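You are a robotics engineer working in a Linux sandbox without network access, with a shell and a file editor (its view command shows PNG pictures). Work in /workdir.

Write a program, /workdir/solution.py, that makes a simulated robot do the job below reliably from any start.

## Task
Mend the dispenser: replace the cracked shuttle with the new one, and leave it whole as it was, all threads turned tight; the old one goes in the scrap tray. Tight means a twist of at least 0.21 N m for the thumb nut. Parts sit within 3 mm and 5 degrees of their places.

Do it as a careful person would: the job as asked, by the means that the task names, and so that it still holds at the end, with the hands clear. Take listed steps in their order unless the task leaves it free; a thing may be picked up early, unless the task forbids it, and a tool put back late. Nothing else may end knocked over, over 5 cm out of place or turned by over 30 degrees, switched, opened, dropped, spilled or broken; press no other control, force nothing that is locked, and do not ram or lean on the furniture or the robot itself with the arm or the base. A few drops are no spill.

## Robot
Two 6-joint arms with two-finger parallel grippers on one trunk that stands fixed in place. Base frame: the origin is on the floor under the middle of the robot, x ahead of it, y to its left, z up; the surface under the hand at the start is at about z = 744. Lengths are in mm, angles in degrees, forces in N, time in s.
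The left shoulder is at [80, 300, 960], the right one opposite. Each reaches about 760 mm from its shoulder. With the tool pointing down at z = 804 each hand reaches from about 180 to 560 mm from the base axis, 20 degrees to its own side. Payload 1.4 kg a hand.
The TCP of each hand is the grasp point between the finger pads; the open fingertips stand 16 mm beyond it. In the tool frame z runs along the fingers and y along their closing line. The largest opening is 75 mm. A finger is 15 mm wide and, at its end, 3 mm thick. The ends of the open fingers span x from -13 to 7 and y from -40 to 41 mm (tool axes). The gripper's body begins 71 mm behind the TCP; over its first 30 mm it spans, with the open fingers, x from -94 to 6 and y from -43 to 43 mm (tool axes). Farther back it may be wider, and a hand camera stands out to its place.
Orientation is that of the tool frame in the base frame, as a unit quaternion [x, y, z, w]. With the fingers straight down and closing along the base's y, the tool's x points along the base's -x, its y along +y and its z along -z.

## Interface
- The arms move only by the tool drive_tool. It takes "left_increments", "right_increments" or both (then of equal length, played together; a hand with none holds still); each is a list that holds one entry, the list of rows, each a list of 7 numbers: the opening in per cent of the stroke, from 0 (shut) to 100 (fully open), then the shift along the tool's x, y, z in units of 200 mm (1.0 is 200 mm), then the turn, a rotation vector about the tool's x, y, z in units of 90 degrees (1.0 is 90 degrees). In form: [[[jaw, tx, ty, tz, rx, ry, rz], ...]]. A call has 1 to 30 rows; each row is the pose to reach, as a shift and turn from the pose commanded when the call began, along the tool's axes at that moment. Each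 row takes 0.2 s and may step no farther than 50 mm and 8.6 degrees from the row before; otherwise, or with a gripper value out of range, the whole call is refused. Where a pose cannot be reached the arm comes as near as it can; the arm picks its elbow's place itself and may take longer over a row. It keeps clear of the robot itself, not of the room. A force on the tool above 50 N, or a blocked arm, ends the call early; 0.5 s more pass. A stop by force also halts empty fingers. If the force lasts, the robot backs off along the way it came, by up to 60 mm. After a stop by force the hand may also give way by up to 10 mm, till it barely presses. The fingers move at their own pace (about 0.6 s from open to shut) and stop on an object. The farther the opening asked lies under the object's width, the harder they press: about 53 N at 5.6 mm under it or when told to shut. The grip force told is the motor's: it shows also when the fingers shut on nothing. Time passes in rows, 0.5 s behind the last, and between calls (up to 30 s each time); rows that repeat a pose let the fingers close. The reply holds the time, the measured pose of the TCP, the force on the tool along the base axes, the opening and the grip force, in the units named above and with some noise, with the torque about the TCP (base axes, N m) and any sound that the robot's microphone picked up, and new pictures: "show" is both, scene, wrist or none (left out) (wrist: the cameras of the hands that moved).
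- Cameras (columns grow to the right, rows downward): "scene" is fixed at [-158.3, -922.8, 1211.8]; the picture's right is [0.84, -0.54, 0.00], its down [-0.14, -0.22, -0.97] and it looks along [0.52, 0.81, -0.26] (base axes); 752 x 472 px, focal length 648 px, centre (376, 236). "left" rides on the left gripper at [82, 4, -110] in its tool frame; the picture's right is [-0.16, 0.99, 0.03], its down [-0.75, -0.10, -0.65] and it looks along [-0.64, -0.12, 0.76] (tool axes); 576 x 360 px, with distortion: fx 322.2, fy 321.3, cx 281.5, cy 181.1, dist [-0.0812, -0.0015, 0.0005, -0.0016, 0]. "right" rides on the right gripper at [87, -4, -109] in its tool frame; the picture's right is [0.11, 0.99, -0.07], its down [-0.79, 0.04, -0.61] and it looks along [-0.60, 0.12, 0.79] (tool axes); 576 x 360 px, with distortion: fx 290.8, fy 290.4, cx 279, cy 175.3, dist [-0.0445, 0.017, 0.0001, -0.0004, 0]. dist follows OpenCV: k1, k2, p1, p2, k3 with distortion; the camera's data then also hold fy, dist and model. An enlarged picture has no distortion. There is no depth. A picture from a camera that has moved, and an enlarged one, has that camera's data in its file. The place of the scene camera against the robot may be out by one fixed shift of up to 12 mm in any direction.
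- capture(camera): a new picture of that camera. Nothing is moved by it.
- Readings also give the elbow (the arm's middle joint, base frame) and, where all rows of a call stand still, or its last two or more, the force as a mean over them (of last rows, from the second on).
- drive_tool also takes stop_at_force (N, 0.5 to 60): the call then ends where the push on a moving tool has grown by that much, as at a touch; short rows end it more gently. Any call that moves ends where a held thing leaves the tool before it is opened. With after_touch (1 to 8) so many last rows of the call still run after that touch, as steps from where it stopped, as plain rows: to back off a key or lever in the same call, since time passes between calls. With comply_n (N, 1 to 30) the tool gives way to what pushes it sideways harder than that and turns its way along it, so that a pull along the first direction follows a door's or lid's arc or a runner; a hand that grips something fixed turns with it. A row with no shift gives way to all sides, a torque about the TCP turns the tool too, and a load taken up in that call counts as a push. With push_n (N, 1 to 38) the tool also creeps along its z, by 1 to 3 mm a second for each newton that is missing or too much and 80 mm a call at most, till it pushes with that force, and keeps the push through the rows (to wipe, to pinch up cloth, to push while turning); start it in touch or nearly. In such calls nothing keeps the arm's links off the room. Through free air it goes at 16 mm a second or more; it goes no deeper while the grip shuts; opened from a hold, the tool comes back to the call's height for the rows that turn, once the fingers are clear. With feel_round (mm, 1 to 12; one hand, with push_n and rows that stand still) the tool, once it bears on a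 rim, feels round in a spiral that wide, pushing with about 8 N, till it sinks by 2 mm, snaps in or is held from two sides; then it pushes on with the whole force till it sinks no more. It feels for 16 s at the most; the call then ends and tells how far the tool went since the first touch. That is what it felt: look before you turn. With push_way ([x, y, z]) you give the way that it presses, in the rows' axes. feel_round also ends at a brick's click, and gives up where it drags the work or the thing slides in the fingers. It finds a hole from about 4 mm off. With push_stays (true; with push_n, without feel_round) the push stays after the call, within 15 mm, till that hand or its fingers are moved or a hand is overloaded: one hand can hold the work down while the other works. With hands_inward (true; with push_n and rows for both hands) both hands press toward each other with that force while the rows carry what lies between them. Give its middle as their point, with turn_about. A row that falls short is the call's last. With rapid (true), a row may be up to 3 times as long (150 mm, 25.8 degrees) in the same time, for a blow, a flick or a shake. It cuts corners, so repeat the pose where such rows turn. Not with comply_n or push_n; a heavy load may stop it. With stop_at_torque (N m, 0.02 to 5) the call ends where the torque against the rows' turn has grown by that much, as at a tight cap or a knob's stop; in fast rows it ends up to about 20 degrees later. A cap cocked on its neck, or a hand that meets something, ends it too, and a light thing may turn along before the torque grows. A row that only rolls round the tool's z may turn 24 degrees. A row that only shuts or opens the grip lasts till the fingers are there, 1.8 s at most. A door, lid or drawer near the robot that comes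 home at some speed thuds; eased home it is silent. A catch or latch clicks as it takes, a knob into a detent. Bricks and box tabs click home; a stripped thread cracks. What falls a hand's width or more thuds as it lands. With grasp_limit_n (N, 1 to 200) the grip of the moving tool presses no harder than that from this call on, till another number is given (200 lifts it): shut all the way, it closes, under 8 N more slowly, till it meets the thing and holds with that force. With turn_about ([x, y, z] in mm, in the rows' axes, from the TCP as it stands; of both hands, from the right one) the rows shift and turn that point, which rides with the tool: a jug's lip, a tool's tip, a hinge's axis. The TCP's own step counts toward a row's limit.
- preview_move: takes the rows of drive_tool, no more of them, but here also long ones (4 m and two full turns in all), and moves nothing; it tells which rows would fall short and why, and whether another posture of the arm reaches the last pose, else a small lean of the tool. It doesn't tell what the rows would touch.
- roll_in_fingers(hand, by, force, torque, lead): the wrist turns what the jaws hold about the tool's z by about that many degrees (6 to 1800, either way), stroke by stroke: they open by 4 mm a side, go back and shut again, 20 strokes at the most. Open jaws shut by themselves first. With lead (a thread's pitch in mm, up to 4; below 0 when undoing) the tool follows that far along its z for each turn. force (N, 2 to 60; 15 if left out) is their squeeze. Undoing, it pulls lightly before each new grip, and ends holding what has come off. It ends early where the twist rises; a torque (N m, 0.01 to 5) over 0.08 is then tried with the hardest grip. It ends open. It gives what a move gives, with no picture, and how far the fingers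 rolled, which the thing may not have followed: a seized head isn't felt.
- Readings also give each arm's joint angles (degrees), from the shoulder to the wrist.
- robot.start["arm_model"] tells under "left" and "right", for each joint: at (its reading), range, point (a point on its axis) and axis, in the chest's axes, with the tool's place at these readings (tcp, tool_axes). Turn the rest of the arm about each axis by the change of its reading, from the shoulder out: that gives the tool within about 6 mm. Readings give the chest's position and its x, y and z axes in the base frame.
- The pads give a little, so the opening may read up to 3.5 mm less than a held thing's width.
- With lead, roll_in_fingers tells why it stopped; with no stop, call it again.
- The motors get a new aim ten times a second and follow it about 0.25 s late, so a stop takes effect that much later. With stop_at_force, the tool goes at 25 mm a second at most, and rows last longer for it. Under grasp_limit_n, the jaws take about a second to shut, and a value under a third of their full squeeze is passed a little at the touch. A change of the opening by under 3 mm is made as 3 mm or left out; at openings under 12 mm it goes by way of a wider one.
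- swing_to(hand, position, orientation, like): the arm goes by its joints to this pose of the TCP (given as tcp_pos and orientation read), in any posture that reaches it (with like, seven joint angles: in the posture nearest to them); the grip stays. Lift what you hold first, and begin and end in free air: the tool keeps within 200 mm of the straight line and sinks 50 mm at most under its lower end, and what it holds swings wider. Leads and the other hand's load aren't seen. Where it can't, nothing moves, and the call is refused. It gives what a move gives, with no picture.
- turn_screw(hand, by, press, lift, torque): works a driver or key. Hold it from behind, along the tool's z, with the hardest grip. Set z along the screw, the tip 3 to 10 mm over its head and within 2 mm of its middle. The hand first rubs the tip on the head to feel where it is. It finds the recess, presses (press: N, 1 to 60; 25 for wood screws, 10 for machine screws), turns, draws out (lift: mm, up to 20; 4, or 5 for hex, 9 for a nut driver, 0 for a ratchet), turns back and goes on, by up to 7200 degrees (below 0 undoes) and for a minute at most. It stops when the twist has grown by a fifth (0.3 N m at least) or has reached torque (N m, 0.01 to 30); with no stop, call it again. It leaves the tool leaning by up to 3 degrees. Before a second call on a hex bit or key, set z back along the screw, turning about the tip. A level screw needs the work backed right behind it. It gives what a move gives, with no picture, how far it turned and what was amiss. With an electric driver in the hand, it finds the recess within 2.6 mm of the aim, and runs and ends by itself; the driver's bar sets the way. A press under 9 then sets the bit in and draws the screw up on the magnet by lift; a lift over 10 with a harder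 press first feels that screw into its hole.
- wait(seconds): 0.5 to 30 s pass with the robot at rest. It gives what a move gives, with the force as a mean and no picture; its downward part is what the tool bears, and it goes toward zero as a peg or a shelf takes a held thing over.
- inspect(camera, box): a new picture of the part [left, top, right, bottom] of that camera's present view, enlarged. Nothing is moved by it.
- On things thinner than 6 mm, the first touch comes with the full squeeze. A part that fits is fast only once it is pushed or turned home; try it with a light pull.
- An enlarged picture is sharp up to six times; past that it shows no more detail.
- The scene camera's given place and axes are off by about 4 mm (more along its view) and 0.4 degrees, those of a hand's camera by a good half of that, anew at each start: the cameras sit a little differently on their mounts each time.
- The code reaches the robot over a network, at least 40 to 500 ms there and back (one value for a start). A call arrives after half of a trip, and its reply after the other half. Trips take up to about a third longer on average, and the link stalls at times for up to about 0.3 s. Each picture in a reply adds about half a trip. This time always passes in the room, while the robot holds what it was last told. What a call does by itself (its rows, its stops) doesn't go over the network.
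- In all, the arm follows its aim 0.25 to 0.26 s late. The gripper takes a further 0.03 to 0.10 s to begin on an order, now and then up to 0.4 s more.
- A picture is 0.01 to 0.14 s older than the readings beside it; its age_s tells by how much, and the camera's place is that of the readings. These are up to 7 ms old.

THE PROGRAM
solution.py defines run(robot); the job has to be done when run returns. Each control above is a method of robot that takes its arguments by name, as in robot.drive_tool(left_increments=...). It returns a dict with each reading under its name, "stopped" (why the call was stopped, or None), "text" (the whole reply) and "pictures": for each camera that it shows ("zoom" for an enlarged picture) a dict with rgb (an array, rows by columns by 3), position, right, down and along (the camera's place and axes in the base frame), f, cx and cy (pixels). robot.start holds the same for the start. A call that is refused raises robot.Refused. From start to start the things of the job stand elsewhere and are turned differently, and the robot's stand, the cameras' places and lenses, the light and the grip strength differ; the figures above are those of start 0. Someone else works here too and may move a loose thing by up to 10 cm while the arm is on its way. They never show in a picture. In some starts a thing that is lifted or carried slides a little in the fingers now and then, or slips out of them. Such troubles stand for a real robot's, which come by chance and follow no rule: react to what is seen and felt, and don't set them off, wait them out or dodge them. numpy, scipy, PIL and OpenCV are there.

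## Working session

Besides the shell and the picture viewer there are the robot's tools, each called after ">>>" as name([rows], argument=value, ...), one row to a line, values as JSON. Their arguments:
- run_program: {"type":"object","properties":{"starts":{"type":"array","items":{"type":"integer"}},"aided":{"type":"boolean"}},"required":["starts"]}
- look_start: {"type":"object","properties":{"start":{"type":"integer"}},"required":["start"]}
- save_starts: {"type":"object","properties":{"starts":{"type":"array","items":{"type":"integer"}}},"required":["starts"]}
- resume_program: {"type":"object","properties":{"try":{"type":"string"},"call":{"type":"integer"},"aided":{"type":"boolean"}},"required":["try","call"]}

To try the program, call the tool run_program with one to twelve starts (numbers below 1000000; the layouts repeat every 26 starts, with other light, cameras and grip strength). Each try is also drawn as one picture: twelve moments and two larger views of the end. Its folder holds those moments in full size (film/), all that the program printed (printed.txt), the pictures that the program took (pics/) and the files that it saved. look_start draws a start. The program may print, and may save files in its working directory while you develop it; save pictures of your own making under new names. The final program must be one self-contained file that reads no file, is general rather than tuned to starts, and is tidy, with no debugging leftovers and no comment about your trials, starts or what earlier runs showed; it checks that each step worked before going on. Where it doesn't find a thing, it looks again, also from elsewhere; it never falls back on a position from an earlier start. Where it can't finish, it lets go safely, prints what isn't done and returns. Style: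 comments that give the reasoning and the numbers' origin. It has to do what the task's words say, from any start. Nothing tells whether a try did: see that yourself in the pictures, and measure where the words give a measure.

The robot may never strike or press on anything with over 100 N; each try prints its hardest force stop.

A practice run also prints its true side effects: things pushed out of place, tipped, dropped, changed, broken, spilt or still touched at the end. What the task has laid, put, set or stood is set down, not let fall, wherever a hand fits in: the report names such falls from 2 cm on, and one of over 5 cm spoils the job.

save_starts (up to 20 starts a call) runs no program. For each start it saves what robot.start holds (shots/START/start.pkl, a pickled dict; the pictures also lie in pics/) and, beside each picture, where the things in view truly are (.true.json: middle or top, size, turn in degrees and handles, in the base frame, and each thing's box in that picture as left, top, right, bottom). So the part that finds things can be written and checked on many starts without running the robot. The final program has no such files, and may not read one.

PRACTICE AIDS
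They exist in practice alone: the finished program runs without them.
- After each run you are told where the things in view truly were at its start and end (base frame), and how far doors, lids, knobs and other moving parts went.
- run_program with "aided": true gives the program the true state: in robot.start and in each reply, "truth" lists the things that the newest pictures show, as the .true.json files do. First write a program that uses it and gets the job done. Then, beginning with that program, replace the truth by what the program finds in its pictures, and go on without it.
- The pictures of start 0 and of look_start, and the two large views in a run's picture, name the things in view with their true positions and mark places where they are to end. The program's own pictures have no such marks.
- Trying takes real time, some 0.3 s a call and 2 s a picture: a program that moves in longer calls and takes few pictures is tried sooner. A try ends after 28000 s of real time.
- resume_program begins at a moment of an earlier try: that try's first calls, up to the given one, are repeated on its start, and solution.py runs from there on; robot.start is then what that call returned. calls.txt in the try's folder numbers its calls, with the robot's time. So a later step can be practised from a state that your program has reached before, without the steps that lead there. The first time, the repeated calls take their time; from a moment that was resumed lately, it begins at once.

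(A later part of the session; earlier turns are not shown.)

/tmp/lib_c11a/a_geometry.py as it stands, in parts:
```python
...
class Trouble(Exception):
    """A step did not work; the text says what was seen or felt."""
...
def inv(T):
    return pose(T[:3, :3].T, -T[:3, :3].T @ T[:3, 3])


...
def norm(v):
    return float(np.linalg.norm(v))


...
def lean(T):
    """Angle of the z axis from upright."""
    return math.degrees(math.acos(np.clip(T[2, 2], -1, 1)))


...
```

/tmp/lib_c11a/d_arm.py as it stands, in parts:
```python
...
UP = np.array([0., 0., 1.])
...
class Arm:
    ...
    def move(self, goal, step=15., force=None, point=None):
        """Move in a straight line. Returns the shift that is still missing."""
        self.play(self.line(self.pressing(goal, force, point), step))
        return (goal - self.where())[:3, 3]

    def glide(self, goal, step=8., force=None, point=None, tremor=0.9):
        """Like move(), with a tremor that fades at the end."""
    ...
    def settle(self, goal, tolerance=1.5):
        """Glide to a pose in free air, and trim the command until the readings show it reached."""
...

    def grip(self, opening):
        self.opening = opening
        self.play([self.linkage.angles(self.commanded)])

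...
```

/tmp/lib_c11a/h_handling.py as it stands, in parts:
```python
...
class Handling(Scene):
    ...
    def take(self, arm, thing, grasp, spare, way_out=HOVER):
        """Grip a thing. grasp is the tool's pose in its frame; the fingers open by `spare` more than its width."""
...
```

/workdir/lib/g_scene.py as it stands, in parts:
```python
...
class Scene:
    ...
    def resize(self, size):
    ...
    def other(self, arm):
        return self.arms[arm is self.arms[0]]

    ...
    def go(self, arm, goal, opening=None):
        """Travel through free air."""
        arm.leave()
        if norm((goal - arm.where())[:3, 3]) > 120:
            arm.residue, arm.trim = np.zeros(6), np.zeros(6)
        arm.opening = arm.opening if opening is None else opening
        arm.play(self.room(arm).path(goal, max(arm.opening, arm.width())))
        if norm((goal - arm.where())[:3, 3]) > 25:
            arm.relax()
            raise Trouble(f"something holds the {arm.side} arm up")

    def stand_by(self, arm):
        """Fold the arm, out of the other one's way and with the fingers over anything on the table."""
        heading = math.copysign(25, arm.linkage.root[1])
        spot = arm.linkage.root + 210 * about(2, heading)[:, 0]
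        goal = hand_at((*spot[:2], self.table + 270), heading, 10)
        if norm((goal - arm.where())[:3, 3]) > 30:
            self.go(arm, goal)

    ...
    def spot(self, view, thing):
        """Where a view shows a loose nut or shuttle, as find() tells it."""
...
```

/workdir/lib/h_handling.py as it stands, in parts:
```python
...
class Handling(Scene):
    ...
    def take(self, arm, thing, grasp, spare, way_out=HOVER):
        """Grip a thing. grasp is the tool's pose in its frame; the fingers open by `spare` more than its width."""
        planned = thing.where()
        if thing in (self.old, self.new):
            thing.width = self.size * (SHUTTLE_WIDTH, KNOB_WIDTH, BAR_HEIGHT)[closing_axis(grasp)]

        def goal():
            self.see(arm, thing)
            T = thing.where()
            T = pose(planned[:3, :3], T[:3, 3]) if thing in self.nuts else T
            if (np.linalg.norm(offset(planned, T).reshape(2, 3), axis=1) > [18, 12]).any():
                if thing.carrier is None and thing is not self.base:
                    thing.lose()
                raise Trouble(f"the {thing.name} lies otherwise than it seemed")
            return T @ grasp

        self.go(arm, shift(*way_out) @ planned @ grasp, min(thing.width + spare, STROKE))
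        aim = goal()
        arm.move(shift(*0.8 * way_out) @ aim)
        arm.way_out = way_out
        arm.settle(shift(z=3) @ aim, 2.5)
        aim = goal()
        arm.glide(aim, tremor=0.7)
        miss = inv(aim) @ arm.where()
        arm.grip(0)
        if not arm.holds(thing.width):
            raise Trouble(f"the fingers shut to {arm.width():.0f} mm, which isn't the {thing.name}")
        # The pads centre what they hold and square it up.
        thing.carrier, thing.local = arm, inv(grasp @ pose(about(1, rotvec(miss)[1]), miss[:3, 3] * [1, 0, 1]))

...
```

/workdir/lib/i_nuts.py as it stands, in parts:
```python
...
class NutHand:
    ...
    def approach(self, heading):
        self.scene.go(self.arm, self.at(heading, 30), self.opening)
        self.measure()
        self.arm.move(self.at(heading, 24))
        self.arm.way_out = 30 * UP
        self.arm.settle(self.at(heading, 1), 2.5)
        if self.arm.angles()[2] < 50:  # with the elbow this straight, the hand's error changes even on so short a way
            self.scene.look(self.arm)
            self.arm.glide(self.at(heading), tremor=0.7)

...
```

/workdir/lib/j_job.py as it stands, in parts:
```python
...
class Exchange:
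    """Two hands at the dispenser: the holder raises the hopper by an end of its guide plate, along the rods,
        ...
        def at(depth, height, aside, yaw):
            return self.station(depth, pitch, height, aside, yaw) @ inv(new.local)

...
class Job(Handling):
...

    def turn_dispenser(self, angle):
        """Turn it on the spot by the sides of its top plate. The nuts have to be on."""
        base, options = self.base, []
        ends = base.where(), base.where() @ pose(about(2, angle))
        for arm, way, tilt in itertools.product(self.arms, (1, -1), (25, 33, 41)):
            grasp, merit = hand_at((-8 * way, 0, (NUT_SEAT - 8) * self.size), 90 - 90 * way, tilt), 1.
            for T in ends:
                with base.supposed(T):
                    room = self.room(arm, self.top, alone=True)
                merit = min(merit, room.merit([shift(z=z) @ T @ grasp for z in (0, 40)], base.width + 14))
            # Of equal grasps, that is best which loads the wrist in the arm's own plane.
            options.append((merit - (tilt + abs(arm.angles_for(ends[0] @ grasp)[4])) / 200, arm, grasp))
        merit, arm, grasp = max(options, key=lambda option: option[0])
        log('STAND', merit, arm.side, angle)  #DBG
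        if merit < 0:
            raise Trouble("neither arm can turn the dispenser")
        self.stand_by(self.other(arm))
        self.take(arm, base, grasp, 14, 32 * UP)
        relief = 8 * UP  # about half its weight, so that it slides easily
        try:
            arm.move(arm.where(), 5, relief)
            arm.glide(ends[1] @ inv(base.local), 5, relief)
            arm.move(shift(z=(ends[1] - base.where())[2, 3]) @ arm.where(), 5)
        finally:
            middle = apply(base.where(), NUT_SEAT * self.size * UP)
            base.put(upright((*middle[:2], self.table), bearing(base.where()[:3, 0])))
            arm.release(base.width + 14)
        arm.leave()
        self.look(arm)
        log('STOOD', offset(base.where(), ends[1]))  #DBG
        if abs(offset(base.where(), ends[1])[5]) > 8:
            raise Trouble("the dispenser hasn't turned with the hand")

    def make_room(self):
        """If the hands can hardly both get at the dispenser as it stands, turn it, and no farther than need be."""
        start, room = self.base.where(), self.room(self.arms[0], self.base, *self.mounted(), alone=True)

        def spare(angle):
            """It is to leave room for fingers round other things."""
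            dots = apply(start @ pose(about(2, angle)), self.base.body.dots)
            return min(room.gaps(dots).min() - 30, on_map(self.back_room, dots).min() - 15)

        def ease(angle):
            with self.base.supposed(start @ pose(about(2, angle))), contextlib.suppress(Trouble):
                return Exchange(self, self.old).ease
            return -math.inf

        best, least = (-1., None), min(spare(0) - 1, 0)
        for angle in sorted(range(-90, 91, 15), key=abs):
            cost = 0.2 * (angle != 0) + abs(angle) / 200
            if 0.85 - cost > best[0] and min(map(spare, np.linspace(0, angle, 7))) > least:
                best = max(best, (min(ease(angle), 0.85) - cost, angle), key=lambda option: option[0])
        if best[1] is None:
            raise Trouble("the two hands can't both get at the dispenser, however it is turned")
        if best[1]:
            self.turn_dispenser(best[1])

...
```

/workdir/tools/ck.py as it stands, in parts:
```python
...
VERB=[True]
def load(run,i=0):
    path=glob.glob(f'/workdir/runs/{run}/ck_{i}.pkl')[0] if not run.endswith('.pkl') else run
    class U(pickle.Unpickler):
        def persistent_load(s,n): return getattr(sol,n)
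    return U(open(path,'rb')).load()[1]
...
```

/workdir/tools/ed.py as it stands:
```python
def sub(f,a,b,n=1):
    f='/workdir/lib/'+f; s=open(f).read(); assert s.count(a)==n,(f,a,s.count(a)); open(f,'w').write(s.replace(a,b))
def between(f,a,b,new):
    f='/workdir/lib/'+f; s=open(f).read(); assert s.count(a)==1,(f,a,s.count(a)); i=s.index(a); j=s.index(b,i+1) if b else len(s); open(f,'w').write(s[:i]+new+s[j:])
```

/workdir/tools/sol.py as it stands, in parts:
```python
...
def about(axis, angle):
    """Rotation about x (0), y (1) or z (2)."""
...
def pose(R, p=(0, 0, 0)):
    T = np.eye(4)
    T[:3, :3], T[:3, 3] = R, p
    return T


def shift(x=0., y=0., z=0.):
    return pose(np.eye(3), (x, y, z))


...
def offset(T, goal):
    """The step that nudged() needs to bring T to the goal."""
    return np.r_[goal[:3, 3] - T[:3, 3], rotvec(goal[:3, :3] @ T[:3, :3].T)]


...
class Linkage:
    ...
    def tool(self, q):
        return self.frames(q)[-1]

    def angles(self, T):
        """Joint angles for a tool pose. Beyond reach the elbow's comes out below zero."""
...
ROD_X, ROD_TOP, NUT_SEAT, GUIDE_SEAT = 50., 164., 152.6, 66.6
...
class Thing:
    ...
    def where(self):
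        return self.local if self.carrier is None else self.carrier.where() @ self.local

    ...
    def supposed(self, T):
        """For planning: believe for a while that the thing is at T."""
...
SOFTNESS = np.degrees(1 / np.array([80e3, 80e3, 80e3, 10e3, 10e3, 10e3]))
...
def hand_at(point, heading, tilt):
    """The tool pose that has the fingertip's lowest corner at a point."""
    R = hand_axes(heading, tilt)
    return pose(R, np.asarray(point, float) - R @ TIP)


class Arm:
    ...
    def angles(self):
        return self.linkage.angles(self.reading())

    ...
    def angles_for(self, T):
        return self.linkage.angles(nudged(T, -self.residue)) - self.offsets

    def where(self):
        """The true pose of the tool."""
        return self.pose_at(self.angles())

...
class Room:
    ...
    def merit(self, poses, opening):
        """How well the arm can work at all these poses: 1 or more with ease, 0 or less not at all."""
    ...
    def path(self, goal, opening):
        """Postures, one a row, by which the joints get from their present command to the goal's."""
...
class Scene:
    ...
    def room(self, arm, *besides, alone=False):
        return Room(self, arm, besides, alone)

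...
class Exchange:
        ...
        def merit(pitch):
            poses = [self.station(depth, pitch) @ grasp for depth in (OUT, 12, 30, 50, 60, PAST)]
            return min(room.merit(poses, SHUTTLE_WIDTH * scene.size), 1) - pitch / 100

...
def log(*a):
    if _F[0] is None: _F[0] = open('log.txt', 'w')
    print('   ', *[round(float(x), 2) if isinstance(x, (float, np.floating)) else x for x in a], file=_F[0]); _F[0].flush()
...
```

```bash
cd /workdir && cat lib/debug.py | head -40; cat > tools/joints.py <<'E'
import sys,re; sys.path.insert(0,'/workdir/tools')
from ck import *
def series(run,side):
    """yield (call no, commanded q, read q, joint torques, rows)"""
    d=glob.glob(f'/workdir/runs/{run}')[0]; rec=pickle.load(open(d+'/rec.pkl','rb')); j=load(d+'/ck_0.pkl'); L=j.arms[side=='right'].linkage
    C=None
    for n,(c,a,r) in enumerate((x[:3] for x in rec),1):
        if c=='swing_to' and a['hand']==side: C=pose(Rotation.from_quat(a['orientation']).as_matrix(),a['position']); rows=[]
        elif c=='drive_tool' and side+'_increments' in a:
            rows=a[side+'_increments'][0]; row=np.array(rows[-1]); C=C@pose(Rotation.from_rotvec(row[4:]*90,degrees=True).as_matrix(),row[1:4]*200)
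        else: continue
        T=pose(Rotation.from_quat(r[side+'_orientation']).as_matrix(),r[side+'_tcp_pos']); q=L.angles(T)
        J=np.array([offset(L.tool(q),L.tool(q+.01*e))/.01*np.r_[[57.3e-3]*3,1,1,1] for e in np.eye(6)])
        yield n,L.angles(C),q,-J@np.r_[r[side+'_ft_force'],r[side+'_ft_torque']],rows,r
if __name__=='__main__':
    np.set_printoptions(precision=2,suppress=True,linewidth=200)
    for n,qc,q,tau,rows,r in series(sys.argv[1],sys.argv[2]):
        if int(sys.argv[3])<=n<=int(sys.argv[4]): print(n,len(rows),'q',q[1:4],'cmd-q',(qc-q)[:4],'tau',tau[:4],'as deg',(tau*1000*SOFTNESS)[:4])
E
python3 tools/joints.py 037_start167 left 290 322
```

```text
import pickle, time, io, traceback
np.set_printoptions(precision=2, suppress=True, linewidth=220)
_F = [None]; _N = [0]; _T0 = time.time()
def log(*a):
    if _F[0] is None: _F[0] = open('log.txt', 'w')
    print('   ', *[round(float(x), 2) if isinstance(x, (float, np.floating)) else x for x in a], file=_F[0]); _F[0].flush()
_REC = []
def record(control, arguments, reply):
    _N[0] += 1
    _REC.append((control, arguments, {k: v for k, v in reply.items() if k != 'pictures'}))
    if control in ('capture', 'inspect'):
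        log(f"\b\b\b\b#{_N[0]} {control[:3]} {arguments['camera']}".replace('\b', '')); return
    side = 'right' if 'right_increments' in arguments or arguments.get('hand') == 'right' else 'left'
    a = ' '.join(f"{k}={v}" if 'incr' not in k else f"{len(v[0])}r" for k, v in arguments.items() if k not in ('position', 'orientation', 'hand'))
    extra = ' | '.join(l for l in reply['text'].split('\n') if not l.startswith(('left_', 'right_', 'chest', 'head', 'time')) and 'joints allow' not in l)
    g = lambda k: str(reply.get(side + '_' + k, '')).replace(' ', '')
    log(f"#{_N[0]} {control[:5]} {side[0].upper()} {a} t{reply['time_s']} p{g('tcp_pos')} F{g('mean force') or g('ft_force')} M{g('ft_torque')} w{g('gripper_width')} g{g('grip_force')} {extra}")
_VIEWS = {}
import sys as _sys
def _packed(v): return v if isinstance(v, dict) else {a: (cv2.imencode('.png', b)[1] if a in ('rgb', 'clear') else b) for a, b in v.__dict__.items() if a not in ('tone', 'edges')}
def keep_view(view):
    for n in _VIEWS:
        if _sys.getrefcount(_VIEWS[n]) <= 2: _VIEWS[n] = _packed(_VIEWS[n])
    _VIEWS[_N[0]] = view
def dump():
    import resource; log('RSS', resource.getrusage(resource.RUSAGE_SELF).ru_maxrss // 1024, 'cpu', time.process_time())
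    pickle.dump(_REC, open('rec.pkl', 'wb'))
    pickle.dump({n: _packed(v) for n, v in _VIEWS.items()}, open('views.pkl', 'wb'))
def overlay(name, view, bodies, others=(), zoom=2):
    im = cv2.resize(view.rgb, None, fx=zoom, fy=zoom, interpolation=cv2.INTER_CUBIC)
    if bodies:
        for u, v in outline(view, bodies, others, 2.)[1]:
            x, y = int((u + .5) * zoom), int((v + .5) * zoom); im[y, x - 1:x + 1] = (0, 255, 0)
    cv2.imwrite(f'o{_N[0]:04d}_{name}.jpg', im[::-1, ::-1, ::-1], [cv2.IMWRITE_JPEG_QUALITY, 88])
def truth_pose(th):
    d = {t['name']: t for t in th if 'centre' in t}; b = d['dispenser base']
    k = (sum(b['size']) + d['top plate']['size'][0]) / (134 + 163 + 164 + 126)
    c = d['top plate']['centre']
    return upright([c[0], c[1], b['foot_top_z'][0]], b['yaw']), k
def truly(link, *names):
293 9 q [ 19.66 119.54  -1.65] cmd-q [-0.07 -0.06 -0.29 -2.21] tau [ 0.15  0.6  -0.06 -0.09] as deg [ 0.1   0.43 -0.04 -0.52]
294 11 q [ 20.83 117.91  -1.58] cmd-q [-0.08 -0.25 -0.86 -4.08] tau [ 0.2  -0.26 -0.94 -0.63] as deg [ 0.15 -0.19 -0.67 -3.62]
295 2 q [ 20.91 117.82  -1.05] cmd-q [ 0.01 -0.08  0.09 -0.53] tau [-0.07 -0.53 -0.88 -0.44] as deg [-0.05 -0.38 -0.63 -2.52]
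296 3 q [ 13.14 117.95   4.37] cmd-q [ 0.18 -0.39  0.3   0.38] tau [-0.02 -0.3   1.09  0.76] as deg [-0.02 -0.22  0.78  4.38]
298 13 q [39.86 43.7  84.76] cmd-q [-0.05 -0.09  0.36 -0.49] tau [-1.25 -2.07 -3.77 -2.98] as deg [ -0.89  -1.48  -2.7  -17.09]
300 1 q [40.2  43.86 83.24] cmd-q [-0.19 -0.16  1.2  -0.85] tau [0.46 1.21 1.1  0.44] as deg [0.33 0.87 0.79 2.53]
301 7 q [39.84 48.74 78.62] cmd-q [-0.04  0.05  0.97 -0.74] tau [-0.69 -1.04 -2.7  -2.34] as deg [ -0.49  -0.75  -1.94 -13.38]
302 6 q [40.4  50.15 78.94] cmd-q [-0.1  -0.23  0.31 -0.66] tau [ 0.   -0.36 -0.43 -0.25] as deg [ 0.   -0.26 -0.31 -1.44]
304 7 q [38.91 52.93 78.  ] cmd-q [-0.16 -0.43  0.58  0.13] tau [0.85 0.9  2.98 2.58] as deg [ 0.61  0.65  2.13 14.81]
305 1 q [38.95 52.53 76.81] cmd-q [-0.17 -0.47  0.97  1.32] tau [0.1  0.07 0.29 0.28] as deg [0.07 0.05 0.21 1.62]
306 2 q [38.98 52.57 76.54] cmd-q [-0.07 -0.02 -0.03  0.27] tau [-0.22  0.18  0.16  0.08] as deg [-0.16  0.13  0.11  0.48]
307 2 q [39.46 45.37 82.74] cmd-q [-0.11 -0.43  1.14 -0.68] tau [0.79 1.75 3.16 2.46] as deg [ 0.57  1.25  2.26 14.07]
308 15 q [35.23 52.03 78.58] cmd-q [ 0.01 -0.17  0.99 -0.88] tau [-0.29  0.92  0.71  0.14] as deg [-0.2   0.66  0.51  0.79]
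310 1 q [36.7  51.7  77.94] cmd-q [ 0.09 -0.03  0.45 -1.03] tau [ 0.11 -0.26 -0.68 -0.59] as deg [ 0.08 -0.18 -0.49 -3.41]
311 7 q [37.18 55.74 73.12] cmd-q [-0.11 -0.42  0.65 -0.55] tau [ 0.13 -0.36 -0.46 -0.24] as deg [ 0.09 -0.26 -0.33 -1.39]
313 7 q [39.01 53.03 74.83] cmd-q [-0.07 -0.16  0.37 -1.46] tau [-0.06  0.68  0.28 -0.11] as deg [-0.04  0.48  0.2  -0.66]
314 1 q [39.02 53.05 75.03] cmd-q [-0.11 -0.16  0.36 -1.66] tau [ 0.3   0.01 -0.22 -0.29] as deg [ 0.22  0.01 -0.16 -1.64]
315 7 q [38.18 51.53 76.53] cmd-q [ 0.02 -0.5   0.54 -0.63] tau [ 0.11 -0.28  0.31  0.54] as deg [ 0.08 -0.2   0.22  3.1 ]
316 6 q [37.86 51.66 76.54] cmd-q [-0.1  -0.45  0.4  -0.44] tau [0.13 0.37 0.69 0.49] as deg [0.09 0.26 0.49 2.8 ]
317 9 q [40.4  47.34 80.4 ] cmd-q [-0.02 -0.35  0.19 -0.24] tau [ 0.09 -0.16 -0.13 -0.05] as deg [ 0.07 -0.11 -0.09 -0.29]
320 6 q [41.11 46.43 80.79] cmd-q [-0.01 -0.24 -0.19  0.34] tau [-0.07  0.49  0.97  0.76] as deg [-0.05  0.35  0.7   4.34]
321 6 q [41.64 44.98 82.51] cmd-q [ 0.11 -0.69  0.78 -0.68] tau [-0.1  -0.4  -0.15  0.09] as deg [-0.08 -0.29 -0.11  0.49]
322 10 q [41.01 47.25 80.16] cmd-q [-0.    0.2   0.41  0.25] tau [0.13 0.41 0.52 0.3 ] as deg [0.1  0.3  0.37 1.74]
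```

```bash
cd /workdir && cat > /tmp/a.py <<'E'
import sys,re; sys.path.insert(0,'/workdir/tools')
from ck import *
np.set_printoptions(precision=0,suppress=True)
VERB[0]=False
for run in ('037_start205','037_start220'):
  j=load(run,0); base=j.base
  print(j.arms[0].linkage.limits.T)
  for arm,way in itertools.product(j.arms,(1,-1)):
    for tilt in (9,17,25,33,41,50,60):
        g=hand_at((-8*way,0,(NUT_SEAT-8)*j.size),90-90*way,tilt); out=[]
        for a in (-30,-15,0,15,30):
            T=base.where()@pose(about(2,a))
            with base.supposed(T): room=j.room(arm,j.top,alone=True)
            out.append(room.merit([shift(z=z)@T@g for z in (0,40)],base.width+14))
        if max(out)>0: print(arm.side,way,tilt,' '.join(f'{m:5.2f}' for m in out),arm.angles_for(base.where()@g))
E
python3 /tmp/a.py; grep -n "TROUBLE" -B12 runs/037_start161/log.txt | cut -c1-160
```

```text
[[-148.  -88.    0.  -74.  -88. -118.]
 [ 148.  118.  161.  102.   88.  118.]]
left 1 9  0.42  0.64  0.87  1.09  1.22 [-12.  38.  59.  84.   8.  79.]
left 1 17 -0.22  0.38  1.00  1.27  1.31 [-8. 36. 61. 83. 16. 82.]
left 1 25 -0.03  0.04  1.06  1.33  1.44 [-5. 36. 62. 82. 24. 85.]
left 1 33 -0.90 -0.41  1.05  1.38  1.50 [-1. 36. 63. 83. 33. 89.]
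left 1 41 -1.99 -0.09  0.95  1.41  1.50 [ 2. 37. 63. 84. 41. 93.]
left 1 50 -4.69 -0.95  0.67  1.41  1.50 [ 6. 40. 62. 87. 49. 99.]
left 1 60 -6.54 -2.30  0.05  1.37  1.50 [  9.  45.  59.  93.  58. 108.]
left -1 9  1.03  0.81  0.58  0.35 -1.03 [ -8.  37.  59.  87.  -9. -98.]
left -1 17  1.26  0.82  0.20 -0.39 -1.39 [ -12.   39.   56.   91.  -17. -102.]
left -1 25  1.31  0.76 -0.27 -0.34 -1.80 [ -15.   42.   52.   95.  -25. -106.]
left -1 33  1.35  0.62 -0.86 -1.30 -2.80 [ -18.   46.   47.  101.  -32. -111.]
left -1 41  1.36  0.37 -0.64 -2.68 -5.58 [ -21.   51.   41.  108.  -38. -116.]
left -1 50  1.36 -0.08 -1.69 -5.50 -7.03 [ -24.   58.   31.  119.  -45. -124.]
left -1 60  1.33 -0.13 -3.40 -7.10 -8.41 [ -27.   71.   14.  136.  -51. -135.]
right -1 50  0.31 -1.82 -3.22 -5.50 -7.60 [ 46.  91. -32.  80. -32. -34.]
right -1 60  1.50  1.43 -0.03 -4.05 -7.10 [ 44.  65.  25.  39. -39. -30.]
[[-148.  -88.    0.  -74.  -88. -118.]
 [ 148.  118.  161.  102.   88.  118.]]
left 1 9 -0.93  0.61  1.50  1.50  1.50 [-4. 18. 90. 71.  9. 97.]
left 1 17 -1.37  0.12  1.50  1.50  1.50 [  1.  20.  88.  74.  17. 101.]
left 1 25 -1.83 -0.40  1.13  1.50  1.50 [  5.  22.  85.  78.  24. 107.]
left 1 33 -2.32 -0.97  0.54  1.50  1.50 [  9.  26.  82.  83.  31. 113.]
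left 1 41 -2.83 -1.59 -0.12  1.50  1.50 [ 13.  30.  78.  89.  37. 119.]
left 1 50 -3.42 -2.34 -0.98  0.77  1.50 [ 16.  36.  73.  97.  43. 128.]
left 1 60 -4.09 -3.24 -2.09 -0.41  1.50 [ 20.  44.  66. 108.  48. 139.]
left -1 9  1.50  1.50  1.50  1.50  0.86 [  1.  18.  90.  68.  -8. -79.]
left -1 17  1.50  1.50  1.50  1.50  0.37 [ -4.  17.  91.  67. -17. -83.]
left -1 25  1.50  1.50  1.50  1.39 -0.16 [ -8.  17.  92.  68. -25. -88.]
left -1 33  1.50  1.50  1.50  0.81 -0.75 [-12.  18.  92.  69. -33. -93.]
left -1 41  1.50  1.50  1.50  0.15 -1.39 [-17.  20.  91.  71. -40. -98.]
left -1 50  1.50  1.50  1.18 -0.71 -2.18 [ -21.   24.   90.   75.  -49. -106.]
left -1 60  1.50  1.50  0.03 -1.86 -3.15 [ -25.   30.   87.   83.  -57. -118.]
right -1 60  1.50  1.50  1.32 -0.06 -3.76 [ 55.  58.  44.  19. -21. -12.]
359-    #154 drive R 2r rapid=True t358.0 p[445.3,233.1,848.3] F[-0.3,1.1,-0.6] M[0.0,0.03,0.02] w62.6 g0.1 
360-    #155 drive R 4r rapid=True t359.4 p[409.9,206.4,864.0] F[4.2,7.1,-3.6] M[-0.08,0.07,0.04] w62.6 g0.2 
361-    path 4 1.0 [ 20.34 230.38  38.6  498.42] 1.6 0
362-    #156 drive R 30r rapid=True t366.0 p[263.7,-388.5,1042.9] F[4.2,0.4,3.2] M[-0.09,0.04,0.02] w62.6 g0.2 
363-    #157 drive R 1r rapid=True t366.8 p[272.4,-394.7,1041.7] F[-2.7,3.4,-4.0] M[0.0,0.02,-0.08] w62.6 g0.2 
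364-    PLAN 0.58 left tilt 47.38 [ -0.15 -55.04  23.82] None
365-    #158 drive L 1r rapid=True t374.3 p[398.4,373.7,820.6] F[-0.9,-0.9,-1.3] M[0.04,-0.03,-0.02] w29.1 g56.9 
366-    path 5 1.0 [  9.89 298.01  20.98 266.57] 6.01 60
367-    #159 drive L 30r rapid=True t384.2 p[471.5,-147.6,841.0] F[1.1,-2.2,-0.8] M[-0.01,0.06,-0.1] w29.1 g57.4 
368-    #160 drive L 1r rapid=True t385.0 p[462.4,-166.5,835.5] F[-2.9,5.0,-0.1] M[-0.03,0.06,-0.09] w29.1 g57.1 
369-    #161 cap left
370-    refine scrap tray 0.87 [ 4.08  5.53 10.01 -0.28 -0.59  0.6 ]
371:    TROUBLE scrapping the cracked shuttle the hand can't get into the scrap tray
--
443-    refine cracked shuttle 0.9 [-0.67 -1.82 -1.56 -0.08  0.44 -0.15]
444-    CHECKPOINT 4 call 198 real 754.79
445-    STEP 5 fitting the new shuttle
446-    EXCHANGE 0.96 right 1 66 0
447-    PLAN 0.76 left tilt 45.0 [ -0.   -54.93  23.2 ] None
448-    path 2 1.0 [ 26.6  385.4   38.6  498.42] 0.65 0
449-    #199 drive R 13r rapid=True t456.4 p[277.5,-394.6,1044.5] F[2.6,-1.0,2.5] M[0.02,-0.03,0.04] w74.8 g0.1 
450-    path 4 0.96 [ 38.57 505.17  27.26 757.05] 1.31 0
451-    #200 drive L 26r rapid=True t462.3 p[470.8,32.1,815.6] F[-6.1,2.2,0.6] M[0.03,-0.03,-0.03] w55.9 g0.0 
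452-    #201 cap left
453-    note new shuttle 0.92 (array([423.65,  39.49, 751.43]), 145.75615660373177)
454-    votes [168.  93.  84.  27.  82.  25.  49.  30.]
455:    TROUBLE fitting the new shuttle the new shuttle lies otherwise than it seemed
```

```bash
cd /workdir && cat > /tmp/e.py <<'E'
import sys; sys.path.insert(0,'/workdir/tools')
from ed import *
between('j_job.py','    def turn_dispenser(self, angle):',"        self.stand_by(self.other(arm))\n        self.take(arm, base",'''    def turning_hold(self, angle):
        """The best hold on the sides of the top plate for turning the dispenser: (merit, arm, grasp)."""
        base, options = self.base, []
        ends = base.where(), base.where() @ pose(about(2, angle))
        for arm, way, tilt in itertools.product(self.arms, (1, -1), range(9, 60, 8)):
            grasp, merit = hand_at((-8 * way, 0, (NUT_SEAT - 8) * self.size), 90 - 90 * way, tilt), 1.
            for T in ends:
                with base.supposed(T):
                    room = self.room(arm, self.top, alone=True)
                merit = min(merit, room.merit([shift(z=z) @ T @ grasp for z in (0, 40)], base.width + 14))
            options.append((merit - abs(tilt - 25) / 200, arm, grasp))
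        return max(options, key=lambda option: option[0])

    def turn_dispenser(self, angle):
        """Turn it on the spot. The nuts have to be on."""
        base, goal = self.base, self.base.where() @ pose(about(2, angle))
        merit, arm, grasp = self.turning_hold(angle)
        log('STAND', merit, arm.side, angle)  #DBG
        if merit <= 0:
            raise Trouble("neither arm can turn the dispenser")
''')
sub('j_job.py','arm.glide(ends[1] @ inv(base.local), 5, relief)','arm.glide(goal @ inv(base.local), 5, relief)')
sub('j_job.py','(ends[1] - base.where())','(goal - base.where())')
sub('j_job.py','offset(base.where(), ends[1])','offset(base.where(), goal)',2)
sub('j_job.py','''        def ease(angle):
            with self.base.supposed(start @ pose(about(2, angle))), contextlib.suppress(Trouble):
                return Exchange(self, self.old).ease
''','''        def ease(angle):
            turning = self.turning_hold(angle)[0] if angle else 1
            with self.base.supposed(start @ pose(about(2, angle))), contextlib.suppress(Trouble):
                return min(Exchange(self, self.old).ease, turning)
''')
sub('j_job.py','best, least = (-1., None), min(spare(0) - 1, 0)','best, least = (-0.5, None), min(spare(0) - 1, 0)')
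sub('g_scene.py','''        if norm((goal - arm.where())[:3, 3]) > 120:
            arm.residue, arm.trim = np.zeros(6), np.zeros(6)
''','''        arm.trim = np.zeros(6)
        if norm((goal - arm.where())[:3, 3]) > 120:
            arm.residue = np.zeros(6)
''')
sub('d_arm.py','''    def grip(self, opening):
''','''    def descend(self, goal, way_out):
        """Come in among things, along the way that will lead out again."""
        lined_up = shift(*0.7 * way_out) @ goal
        if norm(self.move(lined_up)) > 4.5:
            self.settle(lined_up, 2.5)
        self.way_out = way_out
        self.settle(goal, 2.5)

    def grip(self, opening):
''')
sub('h_handling.py','''        aim = goal()
        arm.move(shift(*0.8 * way_out) @ aim)
        arm.way_out = way_out
        arm.settle(shift(z=3) @ aim, 2.5)
''','''        arm.descend(shift(z=3) @ goal(), way_out)
''')
sub('i_nuts.py','''        self.arm.move(self.at(heading, 24))
        self.arm.way_out = 30 * UP
        self.arm.settle(self.at(heading, 1), 2.5)
''','''        self.arm.descend(self.at(heading, 1), 32 * UP)
''')
E
python3 /tmp/e.py; python3 tools/build.py mod; cat > /tmp/a.py <<'E'
import sys,re; sys.path.insert(0,'/workdir/tools')
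from ck import *
VERB[0]=False
for p in sorted(glob.glob('/workdir/runs/03[2-7]*/ck_0.pkl')):
    n=int(p.split('start')[1].split('/')[0])
    if n%26 not in (9,12,15,23,4,8): continue
    j=load(p); j.resize(j.size)
    def t(a): 
        m,arm,g=j.turning_hold(a); print(' turn',a,round(m,2),arm.side,round(180-lean(g)),end='')
    j.turn_dispenser=t
    print(n%26,n,end=''); j.make_room(); print()
E
python3 /tmp/a.py; cat lib/a_geometry.py | head -76; cat tools/build.py
```

```text
12 142 turn -30 1.0 left 25
15 145 turn 15 1.0 left 25
23 153 turn 30 1.0 left 25
9 165 turn -15 1.0 left 25
12 168 turn -30 1.0 left 25
15 171 turn 15 1.0 left 25
4 160
23 179 turn 30 1.0 left 25
9 191 turn -15 1.0 left 25
12 194 turn -30 1.0 left 25
15 197 turn 15 1.0 left 25
9 217 turn -15 1.0 left 25
8 164
23 205 turn 30 1.0 left 25
12 220 turn -30 1.0 left 25
15 223 turn 15 1.0 left 25
import contextlib
import functools
import itertools
import math

import cv2
import numpy as np
from scipy.ndimage import binary_fill_holes, distance_transform_edt, map_coordinates
from scipy.optimize import least_squares
from scipy.spatial.distance import cdist
from scipy.spatial.transform import Rotation


class Trouble(Exception):
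    """A step did not work; the text says what was seen or felt."""


# ---------------------------------------------------------------------------
# Poses (4 x 4 matrices, mm and degrees)
# ---------------------------------------------------------------------------

def rot(vector):
    return Rotation.from_rotvec(np.radians(vector)).as_matrix()


def rotvec(R):
    return np.degrees(Rotation.from_matrix(R[:3, :3]).as_rotvec())


def about(axis, angle):
    """Rotation about x (0), y (1) or z (2)."""
    c, s = math.cos(math.radians(angle)), math.sin(math.radians(angle))
    i, j = (axis + 1) % 3, (axis + 2) % 3
    R = np.eye(3)
    R[i, i], R[i, j], R[j, i], R[j, j] = c, -s, s, c
    return R


def pose(R, p=(0, 0, 0)):
    T = np.eye(4)
    T[:3, :3], T[:3, 3] = R, p
    return T


def shift(x=0., y=0., z=0.):
    return pose(np.eye(3), (x, y, z))


def upright(p, yaw):
    return pose(about(2, yaw), p)


def inv(T):
    return pose(T[:3, :3].T, -T[:3, :3].T @ T[:3, 3])


def apply(T, points):
    return np.asarray(points, float) @ T[:3, :3].T + T[:3, 3]


def nudged(T, step, pivot=None):
    """T shifted by step[:3] and turned by step[3:] about a pivot (its own origin if none)."""
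    pivot = T[:3, 3] if pivot is None else pivot
    R = rot(step[3:])
    return pose(R @ T[:3, :3], R @ (T[:3, 3] - pivot) + pivot + step[:3])


def offset(T, goal):
    """The step that nudged() needs to bring T to the goal."""
    return np.r_[goal[:3, 3] - T[:3, 3], rotvec(goal[:3, :3] @ T[:3, :3].T)]


def norm(v):
    return float(np.linalg.norm(v))


import sys,glob,re
# build.py final | build.py dev [extra files]
mode=sys.argv[1]; files=sorted(glob.glob('/workdir/lib/[0a-z]_*.py'))
parts=[open(f).read().strip('\n') for f in files]
if mode=='final':
    parts=['\n'.join(l for l in p.split('\n') if '#DBG' not in l) for p in parts]
else:
    parts+= [open('/workdir/lib/debug.py').read()]+[open(f).read() for f in sys.argv[2:]]
out='\n\n\n'.join(parts)+'\n'
out=out.replace('"""\n\n\nimport','"""\n\nimport')
open('/workdir/solution.py' if mode!='mod' else '/workdir/tools/sol.py','w').write(out)
```

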